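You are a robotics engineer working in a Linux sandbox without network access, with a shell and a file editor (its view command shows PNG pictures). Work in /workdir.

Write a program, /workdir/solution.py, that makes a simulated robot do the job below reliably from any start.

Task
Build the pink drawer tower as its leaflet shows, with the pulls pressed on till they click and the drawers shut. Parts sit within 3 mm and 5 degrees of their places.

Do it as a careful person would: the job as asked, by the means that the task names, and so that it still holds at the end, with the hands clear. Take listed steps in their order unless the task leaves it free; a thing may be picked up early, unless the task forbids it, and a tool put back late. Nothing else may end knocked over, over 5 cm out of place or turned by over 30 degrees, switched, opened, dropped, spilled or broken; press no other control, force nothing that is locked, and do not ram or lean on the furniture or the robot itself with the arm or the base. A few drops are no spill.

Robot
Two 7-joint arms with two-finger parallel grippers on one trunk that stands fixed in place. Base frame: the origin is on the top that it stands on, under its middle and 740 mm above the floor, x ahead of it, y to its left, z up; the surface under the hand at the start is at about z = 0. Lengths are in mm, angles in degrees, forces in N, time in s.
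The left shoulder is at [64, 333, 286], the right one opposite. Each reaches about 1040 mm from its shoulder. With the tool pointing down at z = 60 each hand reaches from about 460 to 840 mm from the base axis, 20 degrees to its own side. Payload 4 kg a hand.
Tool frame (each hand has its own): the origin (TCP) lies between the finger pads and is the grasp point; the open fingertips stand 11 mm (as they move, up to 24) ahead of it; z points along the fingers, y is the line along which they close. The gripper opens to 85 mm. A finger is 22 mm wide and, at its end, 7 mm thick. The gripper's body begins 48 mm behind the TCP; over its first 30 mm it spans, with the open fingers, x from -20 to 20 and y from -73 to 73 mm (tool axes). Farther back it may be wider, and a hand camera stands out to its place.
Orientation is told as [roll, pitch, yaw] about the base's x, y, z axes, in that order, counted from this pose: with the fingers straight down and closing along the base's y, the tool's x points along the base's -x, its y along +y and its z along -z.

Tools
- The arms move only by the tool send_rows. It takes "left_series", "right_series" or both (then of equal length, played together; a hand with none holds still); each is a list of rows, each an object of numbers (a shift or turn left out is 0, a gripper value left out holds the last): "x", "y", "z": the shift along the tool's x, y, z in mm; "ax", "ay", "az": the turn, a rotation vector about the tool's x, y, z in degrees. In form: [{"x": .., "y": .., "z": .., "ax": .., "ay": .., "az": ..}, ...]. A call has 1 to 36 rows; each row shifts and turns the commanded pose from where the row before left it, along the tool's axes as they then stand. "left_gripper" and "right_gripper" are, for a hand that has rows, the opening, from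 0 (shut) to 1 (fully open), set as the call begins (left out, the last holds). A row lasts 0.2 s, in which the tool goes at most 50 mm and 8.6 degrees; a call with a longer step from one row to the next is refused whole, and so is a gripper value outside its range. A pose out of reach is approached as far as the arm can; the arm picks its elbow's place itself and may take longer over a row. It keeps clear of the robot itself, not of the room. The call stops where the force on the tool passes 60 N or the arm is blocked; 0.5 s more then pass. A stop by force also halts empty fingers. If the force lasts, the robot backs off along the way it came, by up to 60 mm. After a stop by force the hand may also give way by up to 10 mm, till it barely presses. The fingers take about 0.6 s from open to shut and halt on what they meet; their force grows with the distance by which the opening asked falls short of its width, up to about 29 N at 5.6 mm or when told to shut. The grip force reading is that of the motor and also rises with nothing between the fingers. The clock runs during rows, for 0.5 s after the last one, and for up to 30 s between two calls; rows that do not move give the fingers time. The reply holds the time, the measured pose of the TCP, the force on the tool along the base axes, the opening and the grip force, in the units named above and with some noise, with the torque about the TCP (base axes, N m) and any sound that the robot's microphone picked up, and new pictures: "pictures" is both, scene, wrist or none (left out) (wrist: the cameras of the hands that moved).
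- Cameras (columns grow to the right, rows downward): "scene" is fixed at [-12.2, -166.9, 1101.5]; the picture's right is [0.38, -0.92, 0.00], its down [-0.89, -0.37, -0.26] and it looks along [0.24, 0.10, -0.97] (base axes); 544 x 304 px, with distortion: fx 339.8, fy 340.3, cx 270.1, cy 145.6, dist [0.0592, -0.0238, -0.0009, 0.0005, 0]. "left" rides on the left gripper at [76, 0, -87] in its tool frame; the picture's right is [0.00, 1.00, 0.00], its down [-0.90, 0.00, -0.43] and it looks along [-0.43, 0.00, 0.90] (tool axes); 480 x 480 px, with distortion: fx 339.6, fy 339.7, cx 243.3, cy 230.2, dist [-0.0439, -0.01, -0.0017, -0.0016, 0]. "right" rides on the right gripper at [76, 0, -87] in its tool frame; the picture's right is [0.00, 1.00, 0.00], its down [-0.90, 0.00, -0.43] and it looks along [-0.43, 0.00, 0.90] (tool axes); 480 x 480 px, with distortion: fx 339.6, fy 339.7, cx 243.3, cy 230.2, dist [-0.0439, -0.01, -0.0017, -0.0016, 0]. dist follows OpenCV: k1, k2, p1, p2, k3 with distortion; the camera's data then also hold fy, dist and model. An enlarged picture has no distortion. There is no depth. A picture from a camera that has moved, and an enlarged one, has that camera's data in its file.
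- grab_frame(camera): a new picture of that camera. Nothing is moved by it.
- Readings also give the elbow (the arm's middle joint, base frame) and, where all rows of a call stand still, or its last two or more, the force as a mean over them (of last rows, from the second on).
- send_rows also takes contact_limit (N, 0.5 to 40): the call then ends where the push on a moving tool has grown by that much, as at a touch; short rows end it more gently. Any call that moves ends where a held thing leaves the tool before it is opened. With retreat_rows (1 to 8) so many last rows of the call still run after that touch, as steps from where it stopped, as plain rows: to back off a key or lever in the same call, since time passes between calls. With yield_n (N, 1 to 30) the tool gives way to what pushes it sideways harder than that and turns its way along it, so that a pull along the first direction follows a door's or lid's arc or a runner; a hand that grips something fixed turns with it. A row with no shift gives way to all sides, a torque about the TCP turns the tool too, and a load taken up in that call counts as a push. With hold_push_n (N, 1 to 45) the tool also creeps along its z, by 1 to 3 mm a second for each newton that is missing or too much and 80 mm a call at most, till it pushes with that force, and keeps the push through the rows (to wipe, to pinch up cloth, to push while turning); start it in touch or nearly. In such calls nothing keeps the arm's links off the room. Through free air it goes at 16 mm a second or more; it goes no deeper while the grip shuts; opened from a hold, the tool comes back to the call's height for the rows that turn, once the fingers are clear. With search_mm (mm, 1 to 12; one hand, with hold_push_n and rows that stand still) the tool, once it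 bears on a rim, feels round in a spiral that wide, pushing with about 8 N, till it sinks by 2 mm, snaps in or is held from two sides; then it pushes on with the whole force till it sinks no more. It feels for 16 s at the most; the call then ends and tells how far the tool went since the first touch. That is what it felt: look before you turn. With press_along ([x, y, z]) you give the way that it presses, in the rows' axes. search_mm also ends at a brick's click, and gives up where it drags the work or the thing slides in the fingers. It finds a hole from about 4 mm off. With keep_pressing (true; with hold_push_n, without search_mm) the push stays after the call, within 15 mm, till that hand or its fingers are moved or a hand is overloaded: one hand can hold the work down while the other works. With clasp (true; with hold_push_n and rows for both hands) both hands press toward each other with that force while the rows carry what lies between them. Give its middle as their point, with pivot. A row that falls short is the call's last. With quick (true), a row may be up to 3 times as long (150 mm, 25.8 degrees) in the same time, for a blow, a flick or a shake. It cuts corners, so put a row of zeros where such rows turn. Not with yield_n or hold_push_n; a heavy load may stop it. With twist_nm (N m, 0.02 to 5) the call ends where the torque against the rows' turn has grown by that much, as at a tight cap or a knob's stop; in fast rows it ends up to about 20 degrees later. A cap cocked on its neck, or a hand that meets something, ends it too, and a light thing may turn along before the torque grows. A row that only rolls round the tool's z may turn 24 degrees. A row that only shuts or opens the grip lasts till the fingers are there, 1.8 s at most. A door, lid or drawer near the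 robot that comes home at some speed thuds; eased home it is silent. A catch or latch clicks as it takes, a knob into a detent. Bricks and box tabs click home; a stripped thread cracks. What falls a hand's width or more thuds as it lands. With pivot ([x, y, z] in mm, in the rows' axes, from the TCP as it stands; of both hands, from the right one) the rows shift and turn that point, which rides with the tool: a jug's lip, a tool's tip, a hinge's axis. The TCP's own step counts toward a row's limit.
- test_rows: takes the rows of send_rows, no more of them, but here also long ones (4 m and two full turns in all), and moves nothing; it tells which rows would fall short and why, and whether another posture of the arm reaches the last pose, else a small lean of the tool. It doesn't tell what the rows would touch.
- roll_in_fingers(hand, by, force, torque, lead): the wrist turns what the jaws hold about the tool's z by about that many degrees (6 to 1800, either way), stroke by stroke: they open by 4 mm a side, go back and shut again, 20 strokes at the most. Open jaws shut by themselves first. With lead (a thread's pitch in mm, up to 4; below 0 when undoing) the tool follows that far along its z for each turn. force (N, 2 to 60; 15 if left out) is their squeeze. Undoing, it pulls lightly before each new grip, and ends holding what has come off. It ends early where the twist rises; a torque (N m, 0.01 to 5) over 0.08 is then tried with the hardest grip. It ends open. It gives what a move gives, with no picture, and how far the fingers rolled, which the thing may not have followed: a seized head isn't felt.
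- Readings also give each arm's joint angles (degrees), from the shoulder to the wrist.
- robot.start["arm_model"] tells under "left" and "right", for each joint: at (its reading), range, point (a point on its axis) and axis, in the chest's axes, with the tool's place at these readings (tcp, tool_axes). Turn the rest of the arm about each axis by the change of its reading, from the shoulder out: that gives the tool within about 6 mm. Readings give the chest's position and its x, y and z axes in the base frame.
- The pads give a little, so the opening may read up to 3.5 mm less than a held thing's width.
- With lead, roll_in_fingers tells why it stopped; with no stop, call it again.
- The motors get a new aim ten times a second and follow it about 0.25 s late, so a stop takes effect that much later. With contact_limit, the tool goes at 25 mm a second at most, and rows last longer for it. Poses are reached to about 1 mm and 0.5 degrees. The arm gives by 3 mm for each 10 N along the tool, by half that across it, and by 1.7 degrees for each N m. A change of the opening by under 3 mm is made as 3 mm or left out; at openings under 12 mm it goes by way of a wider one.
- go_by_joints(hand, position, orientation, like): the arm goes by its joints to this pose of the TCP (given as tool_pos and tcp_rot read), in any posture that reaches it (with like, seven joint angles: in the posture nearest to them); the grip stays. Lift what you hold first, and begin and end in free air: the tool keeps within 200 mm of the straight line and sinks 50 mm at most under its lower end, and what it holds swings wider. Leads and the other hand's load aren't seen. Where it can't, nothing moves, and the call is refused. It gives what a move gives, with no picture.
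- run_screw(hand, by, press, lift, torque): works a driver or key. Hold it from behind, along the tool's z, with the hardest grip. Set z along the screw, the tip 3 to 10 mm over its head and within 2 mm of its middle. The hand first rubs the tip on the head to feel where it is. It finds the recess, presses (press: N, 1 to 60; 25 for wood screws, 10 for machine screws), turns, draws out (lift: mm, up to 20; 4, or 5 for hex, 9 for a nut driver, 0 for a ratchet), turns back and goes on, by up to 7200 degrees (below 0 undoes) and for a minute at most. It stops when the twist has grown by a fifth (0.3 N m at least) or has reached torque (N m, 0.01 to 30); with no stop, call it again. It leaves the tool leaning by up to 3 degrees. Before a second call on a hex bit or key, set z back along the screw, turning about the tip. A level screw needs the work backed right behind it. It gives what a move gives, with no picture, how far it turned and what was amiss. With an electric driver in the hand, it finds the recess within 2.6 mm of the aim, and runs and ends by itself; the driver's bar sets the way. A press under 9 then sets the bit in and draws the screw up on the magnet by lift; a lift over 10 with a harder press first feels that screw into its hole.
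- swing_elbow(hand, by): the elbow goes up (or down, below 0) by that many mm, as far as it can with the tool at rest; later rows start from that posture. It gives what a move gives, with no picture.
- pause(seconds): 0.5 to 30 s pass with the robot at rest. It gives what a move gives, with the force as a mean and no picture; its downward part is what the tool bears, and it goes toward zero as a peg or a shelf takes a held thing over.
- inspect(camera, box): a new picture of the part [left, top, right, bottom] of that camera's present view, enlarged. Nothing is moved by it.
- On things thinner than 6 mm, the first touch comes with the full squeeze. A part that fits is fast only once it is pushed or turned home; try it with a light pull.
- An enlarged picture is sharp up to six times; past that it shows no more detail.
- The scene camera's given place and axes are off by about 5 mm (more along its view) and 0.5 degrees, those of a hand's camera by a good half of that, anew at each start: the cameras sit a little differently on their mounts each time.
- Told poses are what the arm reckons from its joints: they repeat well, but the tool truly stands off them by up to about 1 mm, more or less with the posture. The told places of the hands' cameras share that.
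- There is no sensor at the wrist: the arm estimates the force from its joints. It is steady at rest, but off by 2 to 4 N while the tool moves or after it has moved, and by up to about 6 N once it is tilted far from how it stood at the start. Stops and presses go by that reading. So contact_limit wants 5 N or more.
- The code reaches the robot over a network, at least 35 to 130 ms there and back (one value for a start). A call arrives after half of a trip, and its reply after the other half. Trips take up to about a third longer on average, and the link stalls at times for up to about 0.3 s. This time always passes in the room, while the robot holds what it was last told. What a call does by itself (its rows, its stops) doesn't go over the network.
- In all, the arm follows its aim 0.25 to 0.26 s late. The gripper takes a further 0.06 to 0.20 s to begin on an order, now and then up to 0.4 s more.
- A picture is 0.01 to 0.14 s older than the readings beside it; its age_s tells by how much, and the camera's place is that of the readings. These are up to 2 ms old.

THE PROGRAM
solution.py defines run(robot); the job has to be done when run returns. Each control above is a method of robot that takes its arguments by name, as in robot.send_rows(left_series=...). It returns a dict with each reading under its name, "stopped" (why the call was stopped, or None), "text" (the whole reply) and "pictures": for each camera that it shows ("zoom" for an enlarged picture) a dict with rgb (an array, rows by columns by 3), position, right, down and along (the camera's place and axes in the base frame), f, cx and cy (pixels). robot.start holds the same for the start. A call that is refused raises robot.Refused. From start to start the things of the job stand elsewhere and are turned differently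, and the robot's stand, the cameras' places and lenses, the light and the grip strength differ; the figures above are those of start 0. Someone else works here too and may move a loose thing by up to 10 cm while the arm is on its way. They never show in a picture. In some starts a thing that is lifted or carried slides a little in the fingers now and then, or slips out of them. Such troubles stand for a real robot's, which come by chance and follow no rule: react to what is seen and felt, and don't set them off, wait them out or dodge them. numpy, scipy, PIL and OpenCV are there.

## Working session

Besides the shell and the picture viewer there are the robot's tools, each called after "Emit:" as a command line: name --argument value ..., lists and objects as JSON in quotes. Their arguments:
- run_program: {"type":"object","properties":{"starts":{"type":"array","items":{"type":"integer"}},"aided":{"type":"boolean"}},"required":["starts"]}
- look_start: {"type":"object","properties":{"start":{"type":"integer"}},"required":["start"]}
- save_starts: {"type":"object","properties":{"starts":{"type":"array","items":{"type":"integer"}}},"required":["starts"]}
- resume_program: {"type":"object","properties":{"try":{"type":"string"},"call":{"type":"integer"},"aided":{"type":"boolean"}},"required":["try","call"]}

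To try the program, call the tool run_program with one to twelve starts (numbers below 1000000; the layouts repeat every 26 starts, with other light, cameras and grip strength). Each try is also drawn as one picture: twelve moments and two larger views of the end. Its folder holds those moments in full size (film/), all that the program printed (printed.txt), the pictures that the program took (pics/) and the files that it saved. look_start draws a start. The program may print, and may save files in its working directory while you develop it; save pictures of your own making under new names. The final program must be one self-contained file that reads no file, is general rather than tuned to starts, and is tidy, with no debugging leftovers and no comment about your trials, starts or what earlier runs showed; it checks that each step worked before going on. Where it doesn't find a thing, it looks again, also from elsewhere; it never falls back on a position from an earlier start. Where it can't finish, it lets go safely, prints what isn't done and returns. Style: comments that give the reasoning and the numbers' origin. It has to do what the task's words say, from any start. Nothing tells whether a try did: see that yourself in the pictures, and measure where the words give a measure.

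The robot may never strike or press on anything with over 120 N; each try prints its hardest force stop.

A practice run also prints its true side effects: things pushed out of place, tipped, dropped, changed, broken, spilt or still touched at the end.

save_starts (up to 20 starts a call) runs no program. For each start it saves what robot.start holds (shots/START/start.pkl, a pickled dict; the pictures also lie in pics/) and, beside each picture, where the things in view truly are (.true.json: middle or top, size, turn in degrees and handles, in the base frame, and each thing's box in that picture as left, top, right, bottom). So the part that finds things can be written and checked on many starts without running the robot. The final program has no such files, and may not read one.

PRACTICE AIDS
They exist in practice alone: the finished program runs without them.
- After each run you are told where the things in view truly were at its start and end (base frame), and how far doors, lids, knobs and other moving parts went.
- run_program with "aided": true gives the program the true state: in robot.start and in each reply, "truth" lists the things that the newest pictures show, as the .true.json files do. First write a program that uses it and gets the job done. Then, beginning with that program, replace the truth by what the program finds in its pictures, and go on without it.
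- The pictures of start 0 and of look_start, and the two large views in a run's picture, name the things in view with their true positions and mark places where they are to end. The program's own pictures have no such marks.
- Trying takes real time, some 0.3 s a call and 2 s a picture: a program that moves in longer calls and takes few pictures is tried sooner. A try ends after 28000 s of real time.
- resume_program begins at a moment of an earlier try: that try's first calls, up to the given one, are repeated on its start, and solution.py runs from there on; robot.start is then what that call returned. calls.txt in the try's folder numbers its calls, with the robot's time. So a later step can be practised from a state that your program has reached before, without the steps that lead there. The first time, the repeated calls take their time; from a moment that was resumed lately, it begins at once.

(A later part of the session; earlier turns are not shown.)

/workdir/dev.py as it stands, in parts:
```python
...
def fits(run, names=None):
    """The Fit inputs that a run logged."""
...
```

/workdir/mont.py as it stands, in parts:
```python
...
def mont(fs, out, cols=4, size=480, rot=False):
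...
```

```bash
cd /workdir && W=190 ./lg -c 033_start172 17 17 | grep -v "merits\|lookout" | head -190
```

```text
[1066 1313] === checkpoint 17 at call 649
[1066 1313] drawer 2 is out by 0.43 tilt 0.0
[1066 1313] PLAN divider [ 490. -329. 16.] right width 3.0 cost 0.03 leans 0 0 
[1068 1320] . send_ r 20 [409.4, -261.7, 105.6] [0.2, -0.3, 92.3] lag [ 1.6 0.6 -1.7] F [0.3, 0.6, 3.8] w 36.1 q [31, 26, 27, 121, -19, 38, -78] 
[1069 1320] fit f126 see_divider match 0.74 seen 119 doubt [0.27 0.28 0.54 0.2 0.2 0.27]
[1070 1322] . send_ r 5 [491.2, -329.7, 67.2] [0.3, -0.3, 91.7] lag [ 1.4 0.8 -2.2] F [-0.7, 0.5, 2.9] w 36.1 q [16, 37, 24, 108, -23, 40, -66] 
[1070 1323] . send_ r 2 {'right_gripper': 0.16} [490.9, -329.7, 67.2] [0.2, -0.3, 91.7] lag [ 1.1 0.8 -2.2] F [-0.3, 0.3, 3.3] w 14.0 q [16, 37, 24, 108, -23, 40, -66] 
[1070 1324] . send_ r 2 [489.9, -330.3, 68.9] [0.2, 0.1, 91.7] lag [ 0.9 0.8 -2.3] F [0.1, 0.0, 3.4] w 14.0 q [17, 37, 25, 109, -23, 40, -67] 
[1071 1326] . send_ r 2 {'contact_limit': 8.0} [490.1, -330.2, 36.8] [0.2, 0.0, 91.7] lag [ 1. 1.1 -2.2] F [0.1, -1.7, 2.9] w 14.0 q [15, 40, 22, 110, -25, 35, -65] 
[1072 1328] . send_ r 4 {'right_gripper': 0.0} [490.2, -330.2, 36.8] [0.1, 0.0, 91.7] lag [ 1.1 1.1 -2.2] F [0.1, -1.7, 3.0] w 2.5 q [15, 40, 22, 110, -25, 35, -65] 
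[1072 1329] . send_ r 4 [490.3, -329.8, 52.9] [0.1, 0.0, 91.7] lag [ 1.2 1.5 -2.1] F [0.1, -0.2, 1.3] w 2.5 q [16, 38, 23, 109, -24, 37, -66] 
[1073 1330] . send_ r 1 [490.1, -330.3, 71.0] [0.1, 0.0, 91.7] lag [ 1. 1. -2.3] F [1.4, -0.9, 0.9] w 2.5 q [17, 36, 25, 109, -23, 40, -67] 
[1077 1334] . send_ r 36 [464.7, -245.2, 183.2] [0.0, -0.1, 143.1] lag [ 76.3 -113.8 -21.7] F [0.4, -0.9, 1.5] w 0.0 q [23, 22, 16, 104, -8, 55, -41] {'heard': 'thud', 'stopped in row 18 (ri
[1077 1334] TEXT heard: thud
[1077 1334] SETBACK the divider slipped out of the fingers
[1078 1336] . send_ r 5 [470.4, -247.3, 284.0] [-0.2, 2.0, 139.9] lag [-0.6 0.3 0.8] F [0.2, 1.1, 2.0] w 0.0 q [26, 16, 18, 93, -4, 71, -48] 
[1081 1342] . send_ r 21 [464.0, -238.4, 283.2] [-0.2, 1.9, -100.2] lag [0.2 0.5 0. ] F [-2.3, -0.6, 2.3] w 0.0 q [8, 16, -4, 93, -1, 71, 68] 
[1090 1342] NOTE stray 0.73 0.0 [ 460. -258. 6. -89. 45. -41.]
[1093 1350] . send_ r 12 [465.5, -268.0, 103.2] [0.0, -8.0, -100.1] lag [-0.2 0.6 0.1] F [-0.5, -1.2, 2.5] w 0.0 q [15, 31, 1, 107, 9, 45, 59] 
[1096 1356] . send_ r 23 [457.8, -238.6, 103.4] [0.2, -8.2, 140.0] lag [ 0.2 -0.3 0.3] F [-0.3, 0.9, 0.7] w 0.0 q [25, 34, 25, 106, -24, 52, -27] 
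[1097 1356] fit f127 see_divider match 0.58 seen 263 doubt [0.13 0.15 0.3 1.3 1.73 0.27]
[1102 1356] fit f128 any_divider match 0.58 seen 263 doubt [0.13 0.15 0.3 1.29 1.71 0.25]
[1102 1356] NOTE any 86 86 [ 0.01 -1. -0.1 2.91] 0.0
[1107 1356] PLAN divider [ 470. -252. 1.] right width 25.0 cost 17.6 leans 0 0 STOP at [ 305. -195. 1. -56. 86. -86.]
[1111 1370] . send_ r 29 [479.6, -331.6, 94.9] [0.1, 0.3, -53.7] lag [0.5 0.1 0. ] F [0.0, -0.9, 2.1] w 0.0 q [-12, 33, -16, 108, 13, 41, 115] 
[1112 1370] fit f129 see_divider match 0.69 seen 167 doubt [0.13 0.14 0.43 0.2 0.2 0.27]
[1112 1370] SETBACK the divider lies otherwise than planned for
[1117 1370] PLAN divider [ 471. -251. 2.] right width 25.0 cost 17.45 leans 0 0 STOP at [ 305. -195. 1. -56. 86. -86.]
[1118 1375] . send_ r 1 [479.2, -331.5, 95.8] [-0.1, -0.2, -53.7] lag [-0.5 -0.3 0.3] F [-0.3, -0.6, 1.4] w 0.0 q [-12, 32, -16, 108, 13, 41, 114] 
[1119 1375] fit f130 see_divider match 0.67 seen 166 doubt [0.13 0.14 0.44 0.2 0.2 0.27]
[1120 1376] . send_ r 4 [469.9, -251.3, 49.7] [-0.2, -0.2, -53.7] lag [-0.5 -0.2 -0.9] F [-1.4, -2.0, 2.2] w 0.0 q [2, 38, -14, 111, 16, 34, 101] 
[1120 1378] . send_ r 2 {'right_gripper': 0.41} [470.1, -251.4, 50.8] [-0.2, -0.2, -53.7] lag [-0.3 -0.3 0.2] F [0.1, -1.8, 1.4] w 34.7 q [1, 37, -14, 111, 15, 34, 101] 
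[1121 1380] . send_ r 2 {'contact_limit': 8.0} [470.4, -251.2, 25.6] [-0.2, -0.2, -53.7] lag [-0. -0.1 0. ] F [0.1, -1.2, 3.5] w 34.7 q [2, 40, -12, 111, 17, 30, 100] 
[1121 1381] . send_ r 3 {'contact_limit': 6.0} [470.9, -251.0, 23.9] [-0.2, -0.1, -53.7] lag [0.5 0.1 3.3] F [-0.7, -0.6, 4.7] w 34.7 q [2, 41, -12, 111, 17, 30, 100] {'stopped in row 3 (rig
[1122 1383] . send_ r 4 {'right_gripper': 0.0} [471.0, -251.0, 25.0] [-0.2, -0.2, -53.7] lag [0.1 0. 1.1] F [-0.7, -0.8, 4.7] w 24.9 q [2, 41, -12, 111, 17, 30, 100] 
[1123 1384] . send_ r 4 [470.9, -251.3, 39.5] [-0.1, -0.1, -53.7] lag [ 0. -0.3 -0.4] F [-1.3, -0.5, -0.1] w 24.9 q [2, 39, -13, 111, 16, 32, 100] 
[1124 1385] . send_ r 2 [470.6, -251.5, 65.4] [-0.2, -0.2, -53.7] lag [-0.3 -0.5 -0. ] F [0.4, 0.8, 0.1] w 24.9 q [0, 36, -15, 110, 15, 36, 101] 
[1128 1392] . send_ r 29 [344.9, -203.2, 93.5] [-0.2, 0.4, 111.5] lag [-0.2 0.3 -0.9] F [1.1, -2.9, 0.7] w 24.9 q [55, 25, 40, 130, -28, 34, -62] 
[1130 1394] . go_by r 0 [344.7, -203.6, 93.7] [-0.3, 0.1, 111.1] lag [-0.4 -0.1 -0.7] F [-0.2, -0.7, 3.2] w 24.9 q [25, 22, 1, 129, -1, 29, -92] 
[1131 1397] . send_ r 10 [316.2, -200.3, 53.9] [-0.1, -0.2, 66.6] lag [ 0.1 -0.5 0.6] F [1.3, -0.7, 2.9] w 24.9 q [34, 27, 10, 136, -14, 19, -125] 
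[1133 1397] fit f131 hand_divider match 0.72 seen 92 doubt [0.59 0.25 1.24 0.89 1.02 0.35]
[1133 1397] slid [ 0.15 0.19 0.11 -0.11 -0.4 -0.19]
[1134 1399] . send_ r 2 {'contact_limit': 8.0} [316.8, -199.8, 35.3] [-0.2, 0.2, 66.1] lag [ 0.4 -0.2 0.8] F [-1.0, -1.3, 2.8] w 24.9 q [34, 30, 9, 136, -16, 15, -124] 
[1134 1400] . send_ r 2 [316.6, -198.8, 34.9] [-0.3, 0.4, 66.2] lag [0.6 0.7 1.1] F [-1.5, -1.6, 2.0] w 24.9 q [34, 30, 9, 136, -16, 15, -125] 
[1135 1401] . send_ r 2 [315.7, -200.1, 33.7] [-0.3, 0.4, 66.1] lag [-0.1 0. 0.3] F [-1.3, 0.3, 3.1] w 24.9 q [34, 30, 9, 136, -16, 14, -124] 
[1135 1402] . send_ r 2 [316.6, -199.5, 34.7] [0.0, -0.1, 66.2] lag [0.3 0.2 0.7] F [-0.1, 0.3, 1.5] w 24.9 q [33, 30, 8, 136, -16, 14, -124] 
[1136 1403] . send_ r 2 [316.6, -199.4, 34.7] [-0.7, 0.1, 66.2] lag [0.5 0.4 0.9] F [-0.4, 1.2, 1.5] w 24.9 q [34, 30, 9, 136, -16, 14, -125] 
[1137 1405] . send_ r 7 {'contact_limit': 8.0} [316.5, -199.2, 24.8] [-0.7, 0.1, 66.2] lag [ 0.4 0.6 11. ] F [-0.9, 1.5, 4.6] w 24.9 q [33, 32, 8, 137, -17, 12, -124] {'stopped in row 5 (rig
[1137 1405] lowered [-0.46 -0.26 0.13 0.39 -0.13 0.1 ]
[1137 1406] . send_ r 4 {'right_gripper': 0.41} [316.6, -199.9, 24.7] [-0.7, 0.1, 66.2] lag [ 0.1 -0.7 -0.1] F [0.0, 1.9, 2.8] w 35.6 q [33, 32, 7, 137, -17, 12, -124] 
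[1138 1407] . send_ r 2 [316.3, -199.3, 50.2] [-0.7, 0.0, 66.2] lag [ 0.1 -0.2 0.4] F [0.4, -1.0, 0.0] w 35.6 q [36, 27, 11, 136, -16, 17, -125] 
[1138 1409] . send_ r 3 [324.2, -166.2, 96.0] [0.2, 1.9, 79.9] lag [ 0.3 -0.7 0. ] F [-1.2, 0.0, 1.6] w 35.6 q [44, 22, 14, 128, -7, 32, -124] 
[1140 1414] . send_ r 23 [318.7, -197.3, 102.1] [-0.1, -20.1, -160.2] lag [ 0.2 -0.2 -0.1] F [0.6, -2.7, 1.2] w 35.6 q [15, 32, -14, 114, 5, 56, -12] 
[1141 1414] fit f132 see_divider match 0.67 seen 303 doubt [0.1 0.12 0.23 0.62 0.93 0.23]
[1144 1414] PLAN divider [ 316. -199. 1.] right width 69.0 cost 11.25 leans 45 45 STOP at [ 316. -200. 0. 0. 0. 60.]
[1146 1421] . send_ r 12 [318.8, -201.4, 90.1] [0.0, -45.0, 155.6] lag [ 0.4 -0.8 -0.3] F [0.2, -1.5, 2.4] w 35.6 q [-2, 46, -10, 104, -16, 71, -21] 
[1146 1421] fit f133 see_divider match 0.67 seen 212 doubt [0.4 0.24 0.35 0.2 0.19 0.38]
[1146 1421] SETBACK the divider lies otherwise than planned for
[1149 1421] PLAN divider [ 317. -200. 1.] left width 69.0 cost 17.24 leans 0 0 STOP at [ 305. -195. 1. -56. 87. -87.]
[1151 1430] . send_ r 22 [246.8, -551.6, 420.7] [-0.1, -0.1, 130.2] lag [0.5 0.6 0.7] F [1.3, 0.6, 1.5] w 35.6 q [-38, -4, 11, 89, 1, 94, 0] 
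[1153 1436] . send_ l 31 [288.0, -186.4, 86.8] [-0.1, -0.1, 155.9] lag [ 0.8 0.1 -0.8] F [-0.5, 0.6, 1.1] w 36.7 q [66, 47, 1, 78, -1, 56, -41] 
[1154 1436] fit f134 see_divider match 0.68 seen 176 doubt [0.15 0.14 0.43 0.2 0.2 0.27]
[1154 1436] SETBACK the divider lies otherwise than planned for
[1159 1436] PLAN divider [ 316. -200. 2.] right width 69.0 cost 11.45 leans 53 38 STOP at [ 316. -200. 0. 0. 0. 60.]
[1161 1444] . send_ l 19 [304.5, 39.9, 420.4] [0.1, 0.3, 130.2] lag [0.1 1. 0.4] F [-0.1, -0.2, 2.5] w 37.2 q [46, 9, -4, 76, 0, 95, 0] 
[1163 1452] . send_ r 33 [354.9, -337.4, 171.0] [-27.5, 30.9, -78.9] lag [ 0.2 -1.1 -1.1] F [-0.6, -3.7, 2.0] w 35.6 q [-28, 39, -21, 97, -4, 84, 117] 
[1164 1453] . go_by r 0 [354.5, -336.4, 172.0] [-27.4, 30.8, -78.8] lag [-0.2 -0.1 -0.1] F [-1.1, -3.1, 0.7] w 35.6 q [-16, 36, -2, 97, -11, 85, 127] 
[1164 1456] . send_ r 9 [348.1, -257.0, 89.9] [-0.2, 52.4, -24.1] lag [ 0.7 0.6 -0.3] F [-0.7, -2.6, 2.8] w 35.6 q [-13, 55, -17, 92, -7, 83, 157] 
[1165 1456] fit f135 see_divider match 0.59 seen 147 doubt [0.18 0.27 0.52 0.2 0.2 0.3 ]
[1166 1458] . send_ r 3 [331.5, -205.6, 45.4] [0.4, 52.6, -23.6] lag [0.3 0.6 0.4] F [-1.0, -3.2, 3.0] w 35.6 q [-9, 59, -18, 95, -9, 74, 155] 
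[1166 1459] . send_ r 2 {'right_gripper': 0.93} [331.6, -205.8, 45.4] [0.5, 52.5, -23.6] lag [0.4 0.4 0.4] F [-1.3, -3.1, 3.1] w 79.2 q [-9, 59, -18, 95, -9, 74, 155] 
[1167 1460] . send_ r 2 [331.6, -206.0, 45.3] [0.0, 52.4, -23.7] lag [0.8 0.5 0.6] F [-2.1, -1.1, 2.6] w 79.2 q [-9, 59, -18, 95, -9, 74, 155] 
[1167 1462] . send_ r 2 {'contact_limit': 8.0} [331.1, -206.0, 19.6] [-0.1, 52.4, -23.7] lag [ 0.3 0.6 -0.1] F [-1.0, -2.1, 2.3] w 79.2 q [-8, 62, -18, 94, -8, 72, 155] 
[1168 1463] . send_ r 3 {'contact_limit': 6.0} [331.4, -206.1, 17.1] [0.2, 52.5, -23.5] lag [0.6 0.5 2.4] F [0.4, -3.0, 7.4] w 79.2 q [-8, 63, -18, 94, -8, 71, 156] 
[1169 1466] . send_ r 4 {'right_gripper': 0.0} [335.6, -205.8, 23.6] [0.2, 52.6, -23.7] lag [4.8 0.8 8.9] F [5.3, -3.8, 21.0] w 0.0 q [-8, 62, -17, 94, -9, 73, 156] 
[1169 1469] . send_ r 4 {'right_gripper': 0.93} [335.6, -205.7, 23.9] [0.2, 52.6, -23.7] lag [4.8 0.9 9.2] F [-1.2, -1.8, 1.7] w 79.2 q [-8, 62, -17, 94, -9, 73, 156] 
[1169 1469] SETBACK the fingers missed the divider or have it askew
[1170 1470] . send_ r 3 [331.3, -206.2, 33.4] [0.2, 52.6, -23.7] lag [-4.3 -0.5 -9.1] F [-1.0, -0.7, -0.4] w 79.2 q [-8, 61, -18, 95, -9, 73, 156] 
[1171 1475] . send_ r 19 [340.9, -379.6, 412.2] [0.0, 0.0, -99.9] lag [-4.6 0.8 -7.8] F [1.1, 1.3, 1.6] w 79.2 q [-12, -4, -2, 91, 0, 93, 91] 
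[1172 1476] . send_ r 4 [341.0, -379.5, 412.1] [-0.1, 0.0, -99.8] lag [-4.5 0.9 -7.9] F [1.1, 1.2, 1.6] w 79.2 q [-12, -4, -2, 91, 0, 93, 91] 
[1172 1477] . send_ r 1 [345.8, -379.9, 419.6] [-0.1, 0.0, -99.8] lag [ 0.3 0.5 -0.4] F [1.1, 0.5, 0.6] w 79.2 q [-12, -3, -2, 89, 0, 94, 90] 
[1173 1478] . send_ l 3 [259.6, 93.3, 445.3] [0.1, 0.5, 130.2] lag [ 0.3 -0.2 -0. ] F [-0.7, -1.4, 1.3] w 37.2 q [45, 0, -4, 82, 0, 98, 0] 
[1174 1478] fit f136 tower match 0.58 seen 230 doubt [0.22 0.51 0.98 0.25 0.24 0.36]
[1174 1478] tower moved [ 2.54 0.15 -0.2 0.07 -0.02 0.15]
[1175 1478] fit f137 check_wall match 0.63 seen 213 doubt [0.39 1.11 1.85 1.77 0.75 0.39]
[1175 1478] CHECK wall [-0.03 0.7 0.26 0.06 -0.26 0.02]
[1175 1481] . send_ l 4 [312.8, 92.2, 510.0] [0.2, 0.3, 130.2] lag [ 0.4 -0.5 -0.3] F [-0.3, 0.9, -0.4] w 37.2 q [42, 7, -1, 61, 0, 111, 7] 
[1177 1481] fit f138 tower match 0.63 seen 453 doubt [0.19 0.41 0.85 0.25 0.24 0.29]
[1177 1481] tower moved [-1.05 0.1 0.81 0.02 0.07 0.44]
[1177 1481] fit f139 check_wall match 0.62 seen 192 doubt [0.98 1. 1.88 1.58 1.56 0.52]
[1177 1481] CHECK wall [ 0.57 -0.18 -0.1 -0.25 -0.53 -0.34]
[1180 1481] PLAN divider [ 315. -199. 2.] left width 69.0 cost 11.43 leans 30 60 STOP at [468. 220. 0. 0. 0. 0.]
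[1182 1488] . send_ r 13 [350.7, -574.4, 421.2] [0.2, -0.1, -129.9] lag [-0.3 -0.1 1.2] F [1.4, 1.2, 2.2] w 79.2 q [-29, 9, 14, 76, -2, 95, 93] 
[1184 1493] . send_ l 24 [259.7, -218.6, 89.9] [-0.3, -30.3, 156.0] lag [-1.4 0.5 -1.2] F [-2.4, -0.4, 1.7] w 36.7 q [60, 70, -1, 33, -16, 101, -37] 
[1185 1493] fit f140 see_divider match 0.18 seen 152 doubt [0.36 0.54 0.56 0.2 0.2 0.38]
[1186 1496] . send_ l 9 [302.0, -188.5, 100.5] [-0.1, -8.3, 139.9] lag [-1.4 0.9 -0.3] F [-1.1, 0.5, 0.8] w 37.2 q [64, 52, 1, 64, -4, 72, -21] 
[1188 1501] . send_ l 21 [328.5, -193.1, 100.0] [0.3, -7.8, 20.0] lag [-1.1 0.7 -0.8] F [-0.6, -0.4, 2.2] w 36.7 q [56, 50, -21, 71, 27, 63, 77] 
[1189 1501] fit f141 see_divider match 0.14 seen 332 doubt [0.19 0.23 0.55 1.53 2.71 0.54]
[1192 1501] fit f142 any_divider match 0.65 seen 346 doubt [0.09 0.13 0.18 0.61 0.84 0.21]
[1192 1501] NOTE any -37 139 [ 0. 1. -0.06 2.24] 0.0
[1192 1501] SETBACK the divider lies otherwise than planned for
[1195 1501] PLAN divider [ 296. -191. 1.] right width 69.0 cost 10.87 leans 45 45 STOP at [468. 220. 0. 0. 0. 120.]
[1199 1514] . send_ l 21 [350.5, 85.5, 419.6] [-0.2, -0.1, 49.7] lag [-0.7 -0.2 -0.4] F [-0.8, -0.8, 1.7] w 36.7 q [24, 10, -21, 75, 4, 95, 87] 
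[1200 1519] . send_ r 25 [299.9, -192.1, 88.9] [-0.2, -44.9, 150.5] lag [ 1.7 0.2 -1.5] F [-2.1, -2.1, 3.8] w 79.2 q [12, 44, 11, 110, -30, 71, -8] 
[1202 1519] fit f143 see_divider match 0.66 seen 212 doubt [0.39 0.27 0.35 0.19 0.19 0.39]
[1202 1519] SETBACK the divider lies otherwise than planned for
[1206 1519] PLAN divider [ 297. -191. 2.] left width 69.0 cost 16.87 leans 0 0 STOP at [479. 226. 1. 81. -47. -47.]
[1208 1528] . send_ r 20 [310.6, -474.6, 421.1] [0.3, 0.0, 149.6] lag [-0.4 0.4 1.1] F [-1.4, 0.4, 2.9] w 79.2 q [-4, -4, 24, 89, 2, 94, -3] 
[1209 1533] . send_ l 22 [249.1, -209.3, 88.4] [-0.2, -0.2, 150.2] lag [ 0.6 -0.3 0.8] F [-0.6, 0.8, 1.3] w 36.7 q [70, 48, 0, 76, 0, 57, -41] 
[1210 1533] fit f144 see_divider match 0.63 seen 167 doubt [0.12 0.25 0.47 0.2 0.2 0.28]
[1210 1533] SETBACK the divider lies otherwise than planned for
[1213 1533] PLAN divider [ 295. -190. 2.] right width 69.0 cost 11.18 leans 53 38 STOP at [468. 220. 0. 0. 0. 180.]
[1216 1541] . send_ l 20 [304.3, 40.3, 419.4] [0.2, 0.0, 130.0] lag [-0.1 1.4 -0.6] F [-1.2, 0.0, 0.4] w 37.2 q [47, 9, -3, 76, 0, 95, 0] 
[1218 1548] . send_ r 31 [309.5, -198.0, 90.8] [0.6, 52.4, -29.1] lag [-0.5 0.9 0.6] F [-1.1, -2.3, 1.8] w 79.2 q [-7, 50, -13, 103, -18, 73, 158] 
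[1218 1548] fit f145 see_divider match 0.60 seen 168 doubt [0.14 0.15 0.47 0.2 0.2 0.28]
[1219 1549] . send_ r 2 [309.5, -198.1, 46.2] [0.6, 52.6, -29.1] lag [-0.7 0.7 0.8] F [-1.0, -2.5, 2.3] w 79.2 q [-6, 56, -11, 103, -18, 69, 161] 
[1219 1550] . send_ r 2 {'right_gripper': 0.93} [309.3, -197.8, 46.2] [0.6, 52.4, -29.1] lag [-0.9 1. 0.8] F [-0.8, -2.4, 2.6] w 79.2 q [-6, 56, -12, 103, -18, 69, 160] 
[1219 1551] . send_ r 2 [310.7, -198.8, 45.4] [0.1, 52.8, -29.5] lag [-0.2 0.8 0.7] F [-2.6, -1.7, 2.2] w 79.2 q [-6, 56, -11, 102, -18, 69, 160] 
[1220 1553] . send_ r 2 {'contact_limit': 8.0} [310.8, -198.6, 20.4] [0.1, 52.8, -29.5] lag [-0. 1.1 0.7] F [-1.3, -4.1, 2.5] w 79.2 q [-8, 60, -14, 101, -15, 66, 158] 
[1220 1554] . send_ r 3 {'contact_limit': 6.0} [310.4, -198.7, 17.1] [0.3, 52.9, -29.4] lag [-0.4 1. 2.4] F [0.0, -2.8, 7.2] w 79.2 q [-9, 61, -14, 101, -15, 66, 159] 
[1221 1557] . send_ r 4 {'right_gripper': 0.0} [313.8, -198.3, 23.6] [0.2, 53.1, -29.9] lag [3. 1.4 8.9] F [5.3, -1.6, 22.6] w 0.0 q [-9, 60, -15, 101, -15, 67, 158] 
[1222 1559] . send_ r 4 {'right_gripper': 0.93} [313.9, -198.6, 23.8] [0.1, 53.1, -29.9] lag [3.1 1.1 9.1] F [-0.5, -1.6, 2.6] w 79.2 q [-9, 60, -15, 101, -15, 67, 158] 
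[1222 1559] SETBACK the fingers missed the divider or have it askew
[1222 1560] . send_ r 3 [310.1, -198.8, 35.2] [0.0, 52.4, -30.0] lag [-3.8 -0.2 -7.6] F [0.0, -2.6, -0.6] w 79.2 q [-9, 58, -15, 102, -15, 67, 157] 
[1224 1565] . send_ r 19 [339.6, -377.6, 413.2] [0.4, -0.4, -99.9] lag [-5.9 2.8 -6.8] F [0.4, -1.3, 1.7] w 79.2 q [-10, -4, 0, 91, 0, 93, 90] 
[1225 1566] . send_ r 4 [339.7, -377.5, 413.1] [0.4, -0.4, -99.9] lag [-5.8 2.9 -6.9] F [0.4, -1.3, 1.6] w 79.2 q [-10, -4, 0, 91, 0, 93, 90] 
[1225 1567] . send_ r 1 [345.8, -380.1, 420.3] [-0.1, 0.0, -99.9] lag [0.3 0.3 0.3] F [1.6, -0.4, 2.0] w 79.2 q [-10, -3, 0, 89, 0, 94, 90] 
[1225 1569] . send_ l 5 [197.9, 42.5, 443.8] [0.1, 0.1, 130.0] lag [-0.3 -0.1 -0.5] F [-1.0, 1.1, 0.6] w 37.2 q [54, 1, -10, 80, 0, 98, -14] 
[1227 1569] fit f146 tower match 0.70 seen 206 doubt [0.2 0.69 0.98 0.25 0.24 0.37]
[1227 1569] tower moved [-0.43 0.36 -0.81 -0. 0. -0.4 ]
[1227 1569] fit f147 check_wall match 0.70 seen 206 doubt [0.4 1.11 1.84 1.76 0.76 0.37]
[1227 1569] CHECK wall [-0.23 -0.05 -0.13 -0.14 0.5 -0.01]
[1228 1572] . send_ l 5 [158.9, -35.5, 507.8] [0.1, -0.1, 130.0] lag [-0.5 -0. -1.5] F [-1.2, -0.7, 0.8] w 36.7 q [64, 13, -16, 55, 4, 113, -28] 
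[1229 1572] fit f148 tower match 0.54 seen 464 doubt [0.18 0.47 0.85 0.25 0.24 0.32]
[1229 1572] tower moved [ 0.17 -5.87 0.78 -0.01 0.08 0.2 ]
[1229 1572] fit f149 check_wall match 0.63 seen 192 doubt [0.41 1.14 1.95 1.63 0.81 0.45]
[1229 1572] CHECK wall [ 1.7 -0.29 0.02 -0.32 -1.97 -0.24]
[1232 1572] PLAN divider [ 295. -190. 2.] left width 69.0 cost 11.28 leans 30 60 STOP at [468. 220. 0. 0. 0. 180.]
[1235 1579] . send_ r 13 [351.2, -574.2, 420.0] [-0.2, 0.0, -130.0] lag [ 0.2 0.1 -0. ] F [1.4, 0.7, 1.4] w 79.2 q [-27, 9, 16, 76, -2, 95, 93] 
[1236 1584] . send_ l 20 [260.0, -169.9, 91.4] [0.4, -29.9, 150.0] lag [ 0.9 -0.4 -0. ] F [-2.2, -0.8, 1.8] w 37.2 q [56, 64, -10, 49, -7, 93, -32] 
[1237 1584] fit f150 see_divider match 0.65 seen 221 doubt [0.2 0.16 0.37 0.2 0.2 0.25]
[1237 1584] SETBACK the divider lies otherwise than planned for
[1240 1584] PLAN divider [ 289. -188. 2.] right width 69.0 cost 12.38 leans 45 45 STOP at [468. 220. 0. 0. 0. 120.]
[1243 1593] . send_ l 26 [415.5, 198.6, 422.3] [-0.4, 0.2, 160.3] lag [-1.7 -1.4 2.3] F [0.4, -0.5, 1.2] w 37.2 q [18, 9, -3, 76, 1, 95, -1] 
[1245 1599] . send_ r 25 [292.5, -189.5, 90.0] [0.3, -45.0, 148.5] lag [ 0.7 -0.2 -1. ] F [-0.5, -3.8, 2.0] w 79.2 q [13, 43, 13, 112, -32, 71, -8] 
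[1246 1599] fit f151 see_divider match 0.66 seen 212 doubt [0.38 0.28 0.34 0.19 0.19 0.39]
[1247 1600] . send_ r 2 [298.4, -192.1, 44.0] [0.3, -45.1, 148.5] lag [ 1.7 -0.7 -1.5] F [-4.5, -4.4, 3.4] w 79.2 q [12, 50, 12, 111, -34, 66, -5] 
[1247 1602] . send_ r 2 {'right_gripper': 0.93} [298.2, -191.7, 44.5] [0.3, -44.9, 148.5] lag [ 1.5 -0.3 -1. ] F [-4.0, -3.0, 3.4] w 79.2 q [12, 50, 12, 111, -34, 66, -5] 
[1247 1602] . send_ r 2 [297.2, -192.0, 45.6] [-0.3, -45.2, 148.4] lag [ 1.8 -0.9 -0.6] F [-3.4, -1.3, 3.2] w 79.2 q [11, 50, 12, 112, -34, 66, -4] 
[1248 1604] . send_ r 2 [296.1, -191.0, 45.6] [-0.3, -45.2, 148.9] lag [ 1.1 -0.4 -0.5] F [-1.8, -2.5, 3.0] w 79.2 q [11, 50, 12, 112, -34, 66, -4] 
[1248 1604] . send_ r 2 [297.0, -190.8, 45.2] [0.3, -44.9, 148.5] lag [ 1.5 0.1 -0.8] F [-2.9, -0.1, 3.4] w 79.2 q [12, 50, 12, 111, -34, 66, -5] 
[1248 1605] . send_ r 2 [296.3, -191.9, 45.4] [0.3, -44.9, 148.5] lag [ 1.1 -0.5 -0.8] F [-2.4, 0.2, 2.3] w 79.2 q [12, 50, 12, 112, -34, 66, -4] 
[1249 1607] . send_ r 2 {'contact_limit': 8.0} [296.5, -191.5, 20.7] [0.2, -44.9, 148.5] lag [ 1.3 -0.1 -0.5] F [0.5, -2.8, 3.1] w 79.2 q [11, 53, 11, 111, -35, 64, -3] 
[1249 1609] . send_ r 3 {'contact_limit': 6.0} [296.5, -191.6, 17.3] [-0.2, -45.0, 148.6] lag [ 1.3 -0.2 1.1] F [-1.4, -2.0, 4.1] w 79.2 q [11, 53, 11, 111, -35, 63, -2] {'stopped in row 3 (
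[1250 1611] . send_ r 4 {'right_gripper': 0.0} [297.6, -191.9, 19.9] [-0.3, -45.1, 148.6] lag [ 1.1 -0.3 2.6] F [-0.6, -2.4, 8.4] w 69.2 q [11, 53, 11, 111, -35, 64, -3] 
[1251 1612] . send_ r 4 [296.3, -191.6, 33.2] [-0.1, -45.1, 148.5] lag [-0.2 0. -0.1] F [-0.5, -2.0, 1.7] w 69.2 q [11, 51, 11, 112, -35, 65, -4] 
[1252 1613] . send_ r 1 [297.1, -191.5, 48.5] [-0.1, -45.0, 148.6] lag [ 0.6 0.1 -0.4] F [-0.7, -2.7, 1.1] w 69.2 q [11, 49, 12, 112, -34, 66, -5] 
[1253 1615] . send_ l 6 [437.6, 329.2, 423.2] [0.0, 0.2, -180.0] lag [-2.5 -0.8 3.2] F [-1.1, -1.0, 0.4] w 37.2 q [6, 8, 7, 76, -1, 95, 1] 
[1255 1617] . send_ r 25 [337.6, -167.7, 176.9] [0.2, -14.3, 148.6] lag [ -90.9 -346.1 12.5] F [0.5, -0.2, 0.2] w 10.1 q [34, 18, 18, 114, -19, 60, -36] {'heard': 'thud', 'stopped in row 7 (
[1255 1617] TEXT heard: thud
[1255 1617] SETBACK the divider slipped out of the fingers
[1256 1620] . send_ r 10 [344.9, -165.9, 283.3] [0.0, 1.9, -180.0] lag [0.5 0.2 0.1] F [0.9, 0.7, 2.0] w 0.0 q [42, 3, 12, 108, 0, 67, -30] 
[1259 1626] . send_ r 21 [333.3, -164.4, 282.8] [-0.2, 2.0, -60.0] lag [-0. -0.3 -0.4] F [0.9, -1.8, 1.8] w 0.0 q [34, 4, 5, 108, -2, 69, 92] 
[1265 1626] NOTE stray 0.69 0.0 [ 392. -218. 2. 83. -6. -7.]
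[1267 1634] . send_ r 13 [415.8, -254.0, 97.1] [-0.1, 2.3, -39.9] lag [ 0.2 -0.4 -0.5] F [0.2, 1.1, 1.1] w 0.0 q [16, 27, 7, 118, -8, 38, 137] 
[1269 1638] . send_ r 14 [385.2, -239.0, 100.2] [-4.0, -4.3, -124.7] lag [ 0. 0.5 -0.6] F [2.3, -2.8, 1.1] w 0.0 q [40, 29, 34, 119, -22, 45, 63] 
[1270 1640] . go_by r 0 [385.2, -239.3, 100.7] [-4.1, -4.2, -124.4] lag [ 0. 0.2 -0.1] F [-0.3, -1.2, 2.6] w 0.0 q [14, 26, -1, 118, 0, 42, 40] 
[1271 1642] . send_ r 8 [372.6, -235.2, 102.4] [0.3, -8.2, -160.1] lag [ 0.2 -0.6 0.2] F [0.0, -1.6, 3.7] w 0.0 q [24, 26, 9, 118, -4, 44, 8] 
[1272 1642] fit f152 see_divider match 0.55 seen 265 doubt [0.16 0.08 0.41 3.19 1.22 0.23]
[1276 1642] fit f153 any_divider match 0.55 seen 265 doubt [0.16 0.08 0.41 3.15 1.2 0.22]
[1276 1642] NOTE any 78 79 [ 0.03 -0.99 -0.1 3.17] 0.0
[1283 1642] PLAN divider [ 390. -231. 4.] left width 69.0 cost 7.71 leans 3 3 STOP at [466. 208. 5. -96. 5. -8.]
[1289 1660] . send_ r 29 [125.2, -702.8, 422.1] [-0.1, 0.2, 9.9] lag [-0.7 1.5 2.1] F [0.6, 0.1, 0.3] w 0.0 q [-28, 15, 71, 77, -14, 98, -74] 
[1291 1668] . send_ l 36 [376.9, -303.6, 109.0] [1.8, 1.5, -98.2] lag [-0.4 -0.4 -0.4] F [-0.2, 0.1, -0.6] w 37.2 q [64, 70, 1, 22, 2, 88, -146] 
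[1292 1669] . send_ l 1 [377.1, -304.0, 90.1] [1.8, 1.5, -98.2] lag [-0.2 -0.8 0.7] F [0.0, 0.2, 2.5] w 37.2 q [64, 70, 1, 24, 1, 85, -146] 
[1292 1669] fit f154 see_divider match 0.55 seen 158 doubt [0.17 0.1 0.48 0.2 0.2 0.25]
[1293 1671] . send_ l 4 [388.6, -233.8, 48.1] [1.8, 1.5, -98.2] lag [-0.5 0.1 -0.1] F [-0.7, 0.5, 1.7] w 37.2 q [60, 61, -1, 54, 3, 65, -144] 
[1294 1672] . send_ l 2 {'left_gripper': 0.93} [388.7, -233.9, 47.8] [1.8, 1.5, -98.2] lag [-0.4 0. -0.4] F [-0.5, 0.6, 1.6] w 79.2 q [60, 61, -1, 54, 3, 65, -144] 
[1295 1674] . send_ l 2 {'contact_limit': 8.0} [389.2, -234.3, 18.1] [1.8, 1.5, -98.1] lag [-0.7 -0.2 -0.9] F [-0.9, -0.8, 1.5] w 79.2 q [61, 63, 0, 54, 3, 62, -144] 
[1295 1675] . send_ l 2 [390.1, -234.3, 19.3] [1.8, 1.5, -98.1] lag [-0.4 -0.4 -0.4] F [-1.3, -1.1, 1.2] w 79.2 q [60, 63, 0, 54, 3, 62, -144] 
[1296 1677] . send_ l 4 {'left_gripper': 0.0} [391.7, -235.5, 26.5] [2.4, 1.1, -98.2] lag [ 1.2 -1.6 6.8] F [-2.0, -0.4, 3.4] w 0.0 q [61, 62, 0, 55, 3, 62, -144] {'stopped in row 1 (left ha
[1297 1679] . send_ l 4 {'left_gripper': 0.93} [391.9, -235.7, 26.1] [2.4, 1.0, -98.2] lag [ 0.2 -0.2 -0.4] F [-1.8, -0.5, 3.1] w 79.2 q [61, 62, 0, 55, 3, 62, -144] 
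[1297 1679] SETBACK the fingers missed the divider or have it askew
[1297 1680] . send_ l 3 [391.8, -235.9, 49.0] [2.4, 1.0, -98.2] lag [-0.1 -0.2 0.8] F [-1.8, 0.2, 0.7] w 79.2 q [61, 61, 0, 54, 3, 64, -144] 
[1306 1680] PLAN divider [ 391. -232. 3.] right width 69.0 cost 7.9 leans 3 3 STOP at [466. 208. 5. -96. 5. -8.]
[1310 1694] . send_ l 23 [351.0, 85.2, 421.2] [0.0, 0.1, -129.9] lag [-0.2 -0.5 1.2] F [0.0, -1.0, 0.8] w 79.2 q [34, 10, -7, 75, 1, 95, -91] 
[1313 1702] . send_ r 36 [378.5, -431.7, 203.2] [0.0, 2.0, -163.5] lag [ 0.2 -0.1 0.6] F [0.9, -1.0, 1.6] w 0.0 q [0, 10, 22, 117, -6, 52, 42] 
[1314 1706] . send_ r 16 [377.2, -305.8, 89.8] [1.8, 1.6, -98.5] lag [-0.4 0.2 0.6] F [-1.0, -0.7, 1.8] w 0.0 q [6, 22, 3, 130, -6, 26, 84] 
[1315 1706] fit f155 see_divider match 0.22 seen 158 doubt [0.72 0.21 0.58 0.2 0.2 0.55]
[1316 1709] . send_ r 10 [406.6, -263.0, 97.9] [0.1, 1.8, -60.1] lag [-0.3 -0.3 0.3] F [-1.2, -0.7, 2.1] w 0.0 q [4, 26, -6, 120, 2, 35, 108] 
```

```bash
cd /workdir; ls runs/033_start172/ | grep -i "f1[23][0-9]_.*divider"; cat mont.py
```

```text
f126_see_divider0.jpg
f127_see_divider0.jpg
f127_see_divider1.jpg
f128_any_divider0.jpg
f128_any_divider1.jpg
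f129_see_divider0.jpg
f130_see_divider0.jpg
f131_hand_divider0.jpg
f132_see_divider0.jpg
f132_see_divider1.jpg
f133_see_divider0.jpg
f134_see_divider0.jpg
f135_see_divider0.jpg
import cv2, sys, glob, numpy as np
def mont(fs, out, cols=4, size=480, rot=False):
    ims=[]
    for f in fs:
        im=cv2.imread(f) if isinstance(f,str) else f
        if rot: im=im[::-1,::-1].copy()
        s=size/max(im.shape[:2]); im=cv2.resize(im,None,fx=s,fy=s,interpolation=cv2.INTER_CUBIC if s>1 else cv2.INTER_AREA)
        c=np.zeros((size,size,3),np.uint8); c[:im.shape[0],:im.shape[1]]=im[:size,:size]
        if isinstance(f,str): cv2.putText(c,f.split('/')[-1][:-4],(3,14),0,0.45,(0,255,255),1)
        ims.append(c)
    while len(ims)%cols: ims.append(np.zeros_like(ims[0]))
    cv2.imwrite(out,np.vstack([np.hstack(ims[i:i+cols]) for i in range(0,len(ims),cols)]))
if __name__=='__main__':
    mont(sys.argv[4:], sys.argv[1], int(sys.argv[2]), int(sys.argv[3]))
```

```bash
cd /workdir && for r in runs/0[12]*/ runs/03*/; do n=$(grep -c "PLAN divider.*width 69" $r/log.txt 2>/dev/null); if [ "${n:-0}" -gt 0 ]; then echo "$r $n"; fi; done
```

```text
runs/033_start172/ 12
```

```bash
cd /workdir && ls runs | tr '\n' ' '; ls runs/033_start172/pics | tail -60 | tr '\n' ' '; python3 - <<'E'
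from dev import *
import mont
rs = [r for r in fits('033_start172', 'see_divider') if r.n in (127, 132, 152)]
fs = [p[0] for r in rs for p in r.pics]
print(fs)
mont.mont(fs, 'tmp/m.png', 3, 520)
E
```

```text
003_start21 004_start21 005_start21 006_start21 007_start21 008_start18 008_start21 009_start0 009_start1 009_start10 009_start11 009_start2 009_start3 009_start4 009_start5 009_start6 009_start7 009_start8 009_start9 010_start12 010_start13 010_start14 010_start15 010_start16 010_start17 010_start19 010_start20 010_start22 010_start23 010_start24 010_start25 011_start15 011_start18 011_start8 012_start21 013_start18 014_start18 015_start21 016_start21 017_start21 018_start21 019_start21 020_start27 020_start34 021_start28 021_start36 021_start41 021_start44 022_start48 022_start50 022_start53 022_start54 023_start53 024_start74 024_start76 024_start79 024_start80 025_start74 026_start60 026_start62 026_start67 026_start70 027_start100 027_start103 027_start106 027_start95 028_start132 028_start136 028_start140 028_start145 028_start147 028_start150 028_start152 028_start155 029_start158 029_start162 029_start173 029_start176 029_start178 029_start181 030_start157 030_start159 030_start165 030_start166 030_start171 030_start180 031_start157 032_start156 032_start160 032_start161 032_start163 032_start164 032_start167 033_start168 033_start169 033_start170 033_start172 033_start174 033_start175 749_zoom.json 749_zoom.png 751_zoom.json 751_zoom.png 753_zoom.json 753_zoom.png 756_zoom.json 756_zoom.png 762_zoom.json 762_zoom.png 775_left.json 775_left.png 777_left.json 777_left.png 780_zoom.json 780_zoom.png 782_zoom.json 782_zoom.png 784_zoom.json 784_zoom.png 787_zoom.json 787_zoom.png 791_zoom.json 791_zoom.png 794_zoom.json 794_zoom.png 807_left.json 807_left.png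 809_left.json 809_left.png 812_zoom.json 812_zoom.png 815_zoom.json 815_zoom.png 831_right.json 831_right.png 833_right.json 833_right.png 835_zoom.json 835_zoom.png 839_zoom.json 839_zoom.png 843_zoom.json 843_zoom.png 855_zoom.json 855_zoom.png 857_zoom.json 857_zoom.png 859_zoom.json 859_zoom.png 861_right.json 861_right.png 863_right.json 863_right.png 865_zoom.json 865_zoom.png 869_zoom.json 869_zoom.png 873_zoom.json 873_zoom.png ['runs/033_start172/pics/721_zoom.png', 'runs/033_start172/pics/723_zoom.png', 'runs/033_start172/pics/749_zoom.png', 'runs/033_start172/pics/751_zoom.png', 'runs/033_start172/pics/835_zoom.png', 'runs/033_start172/pics/839_zoom.png']
```

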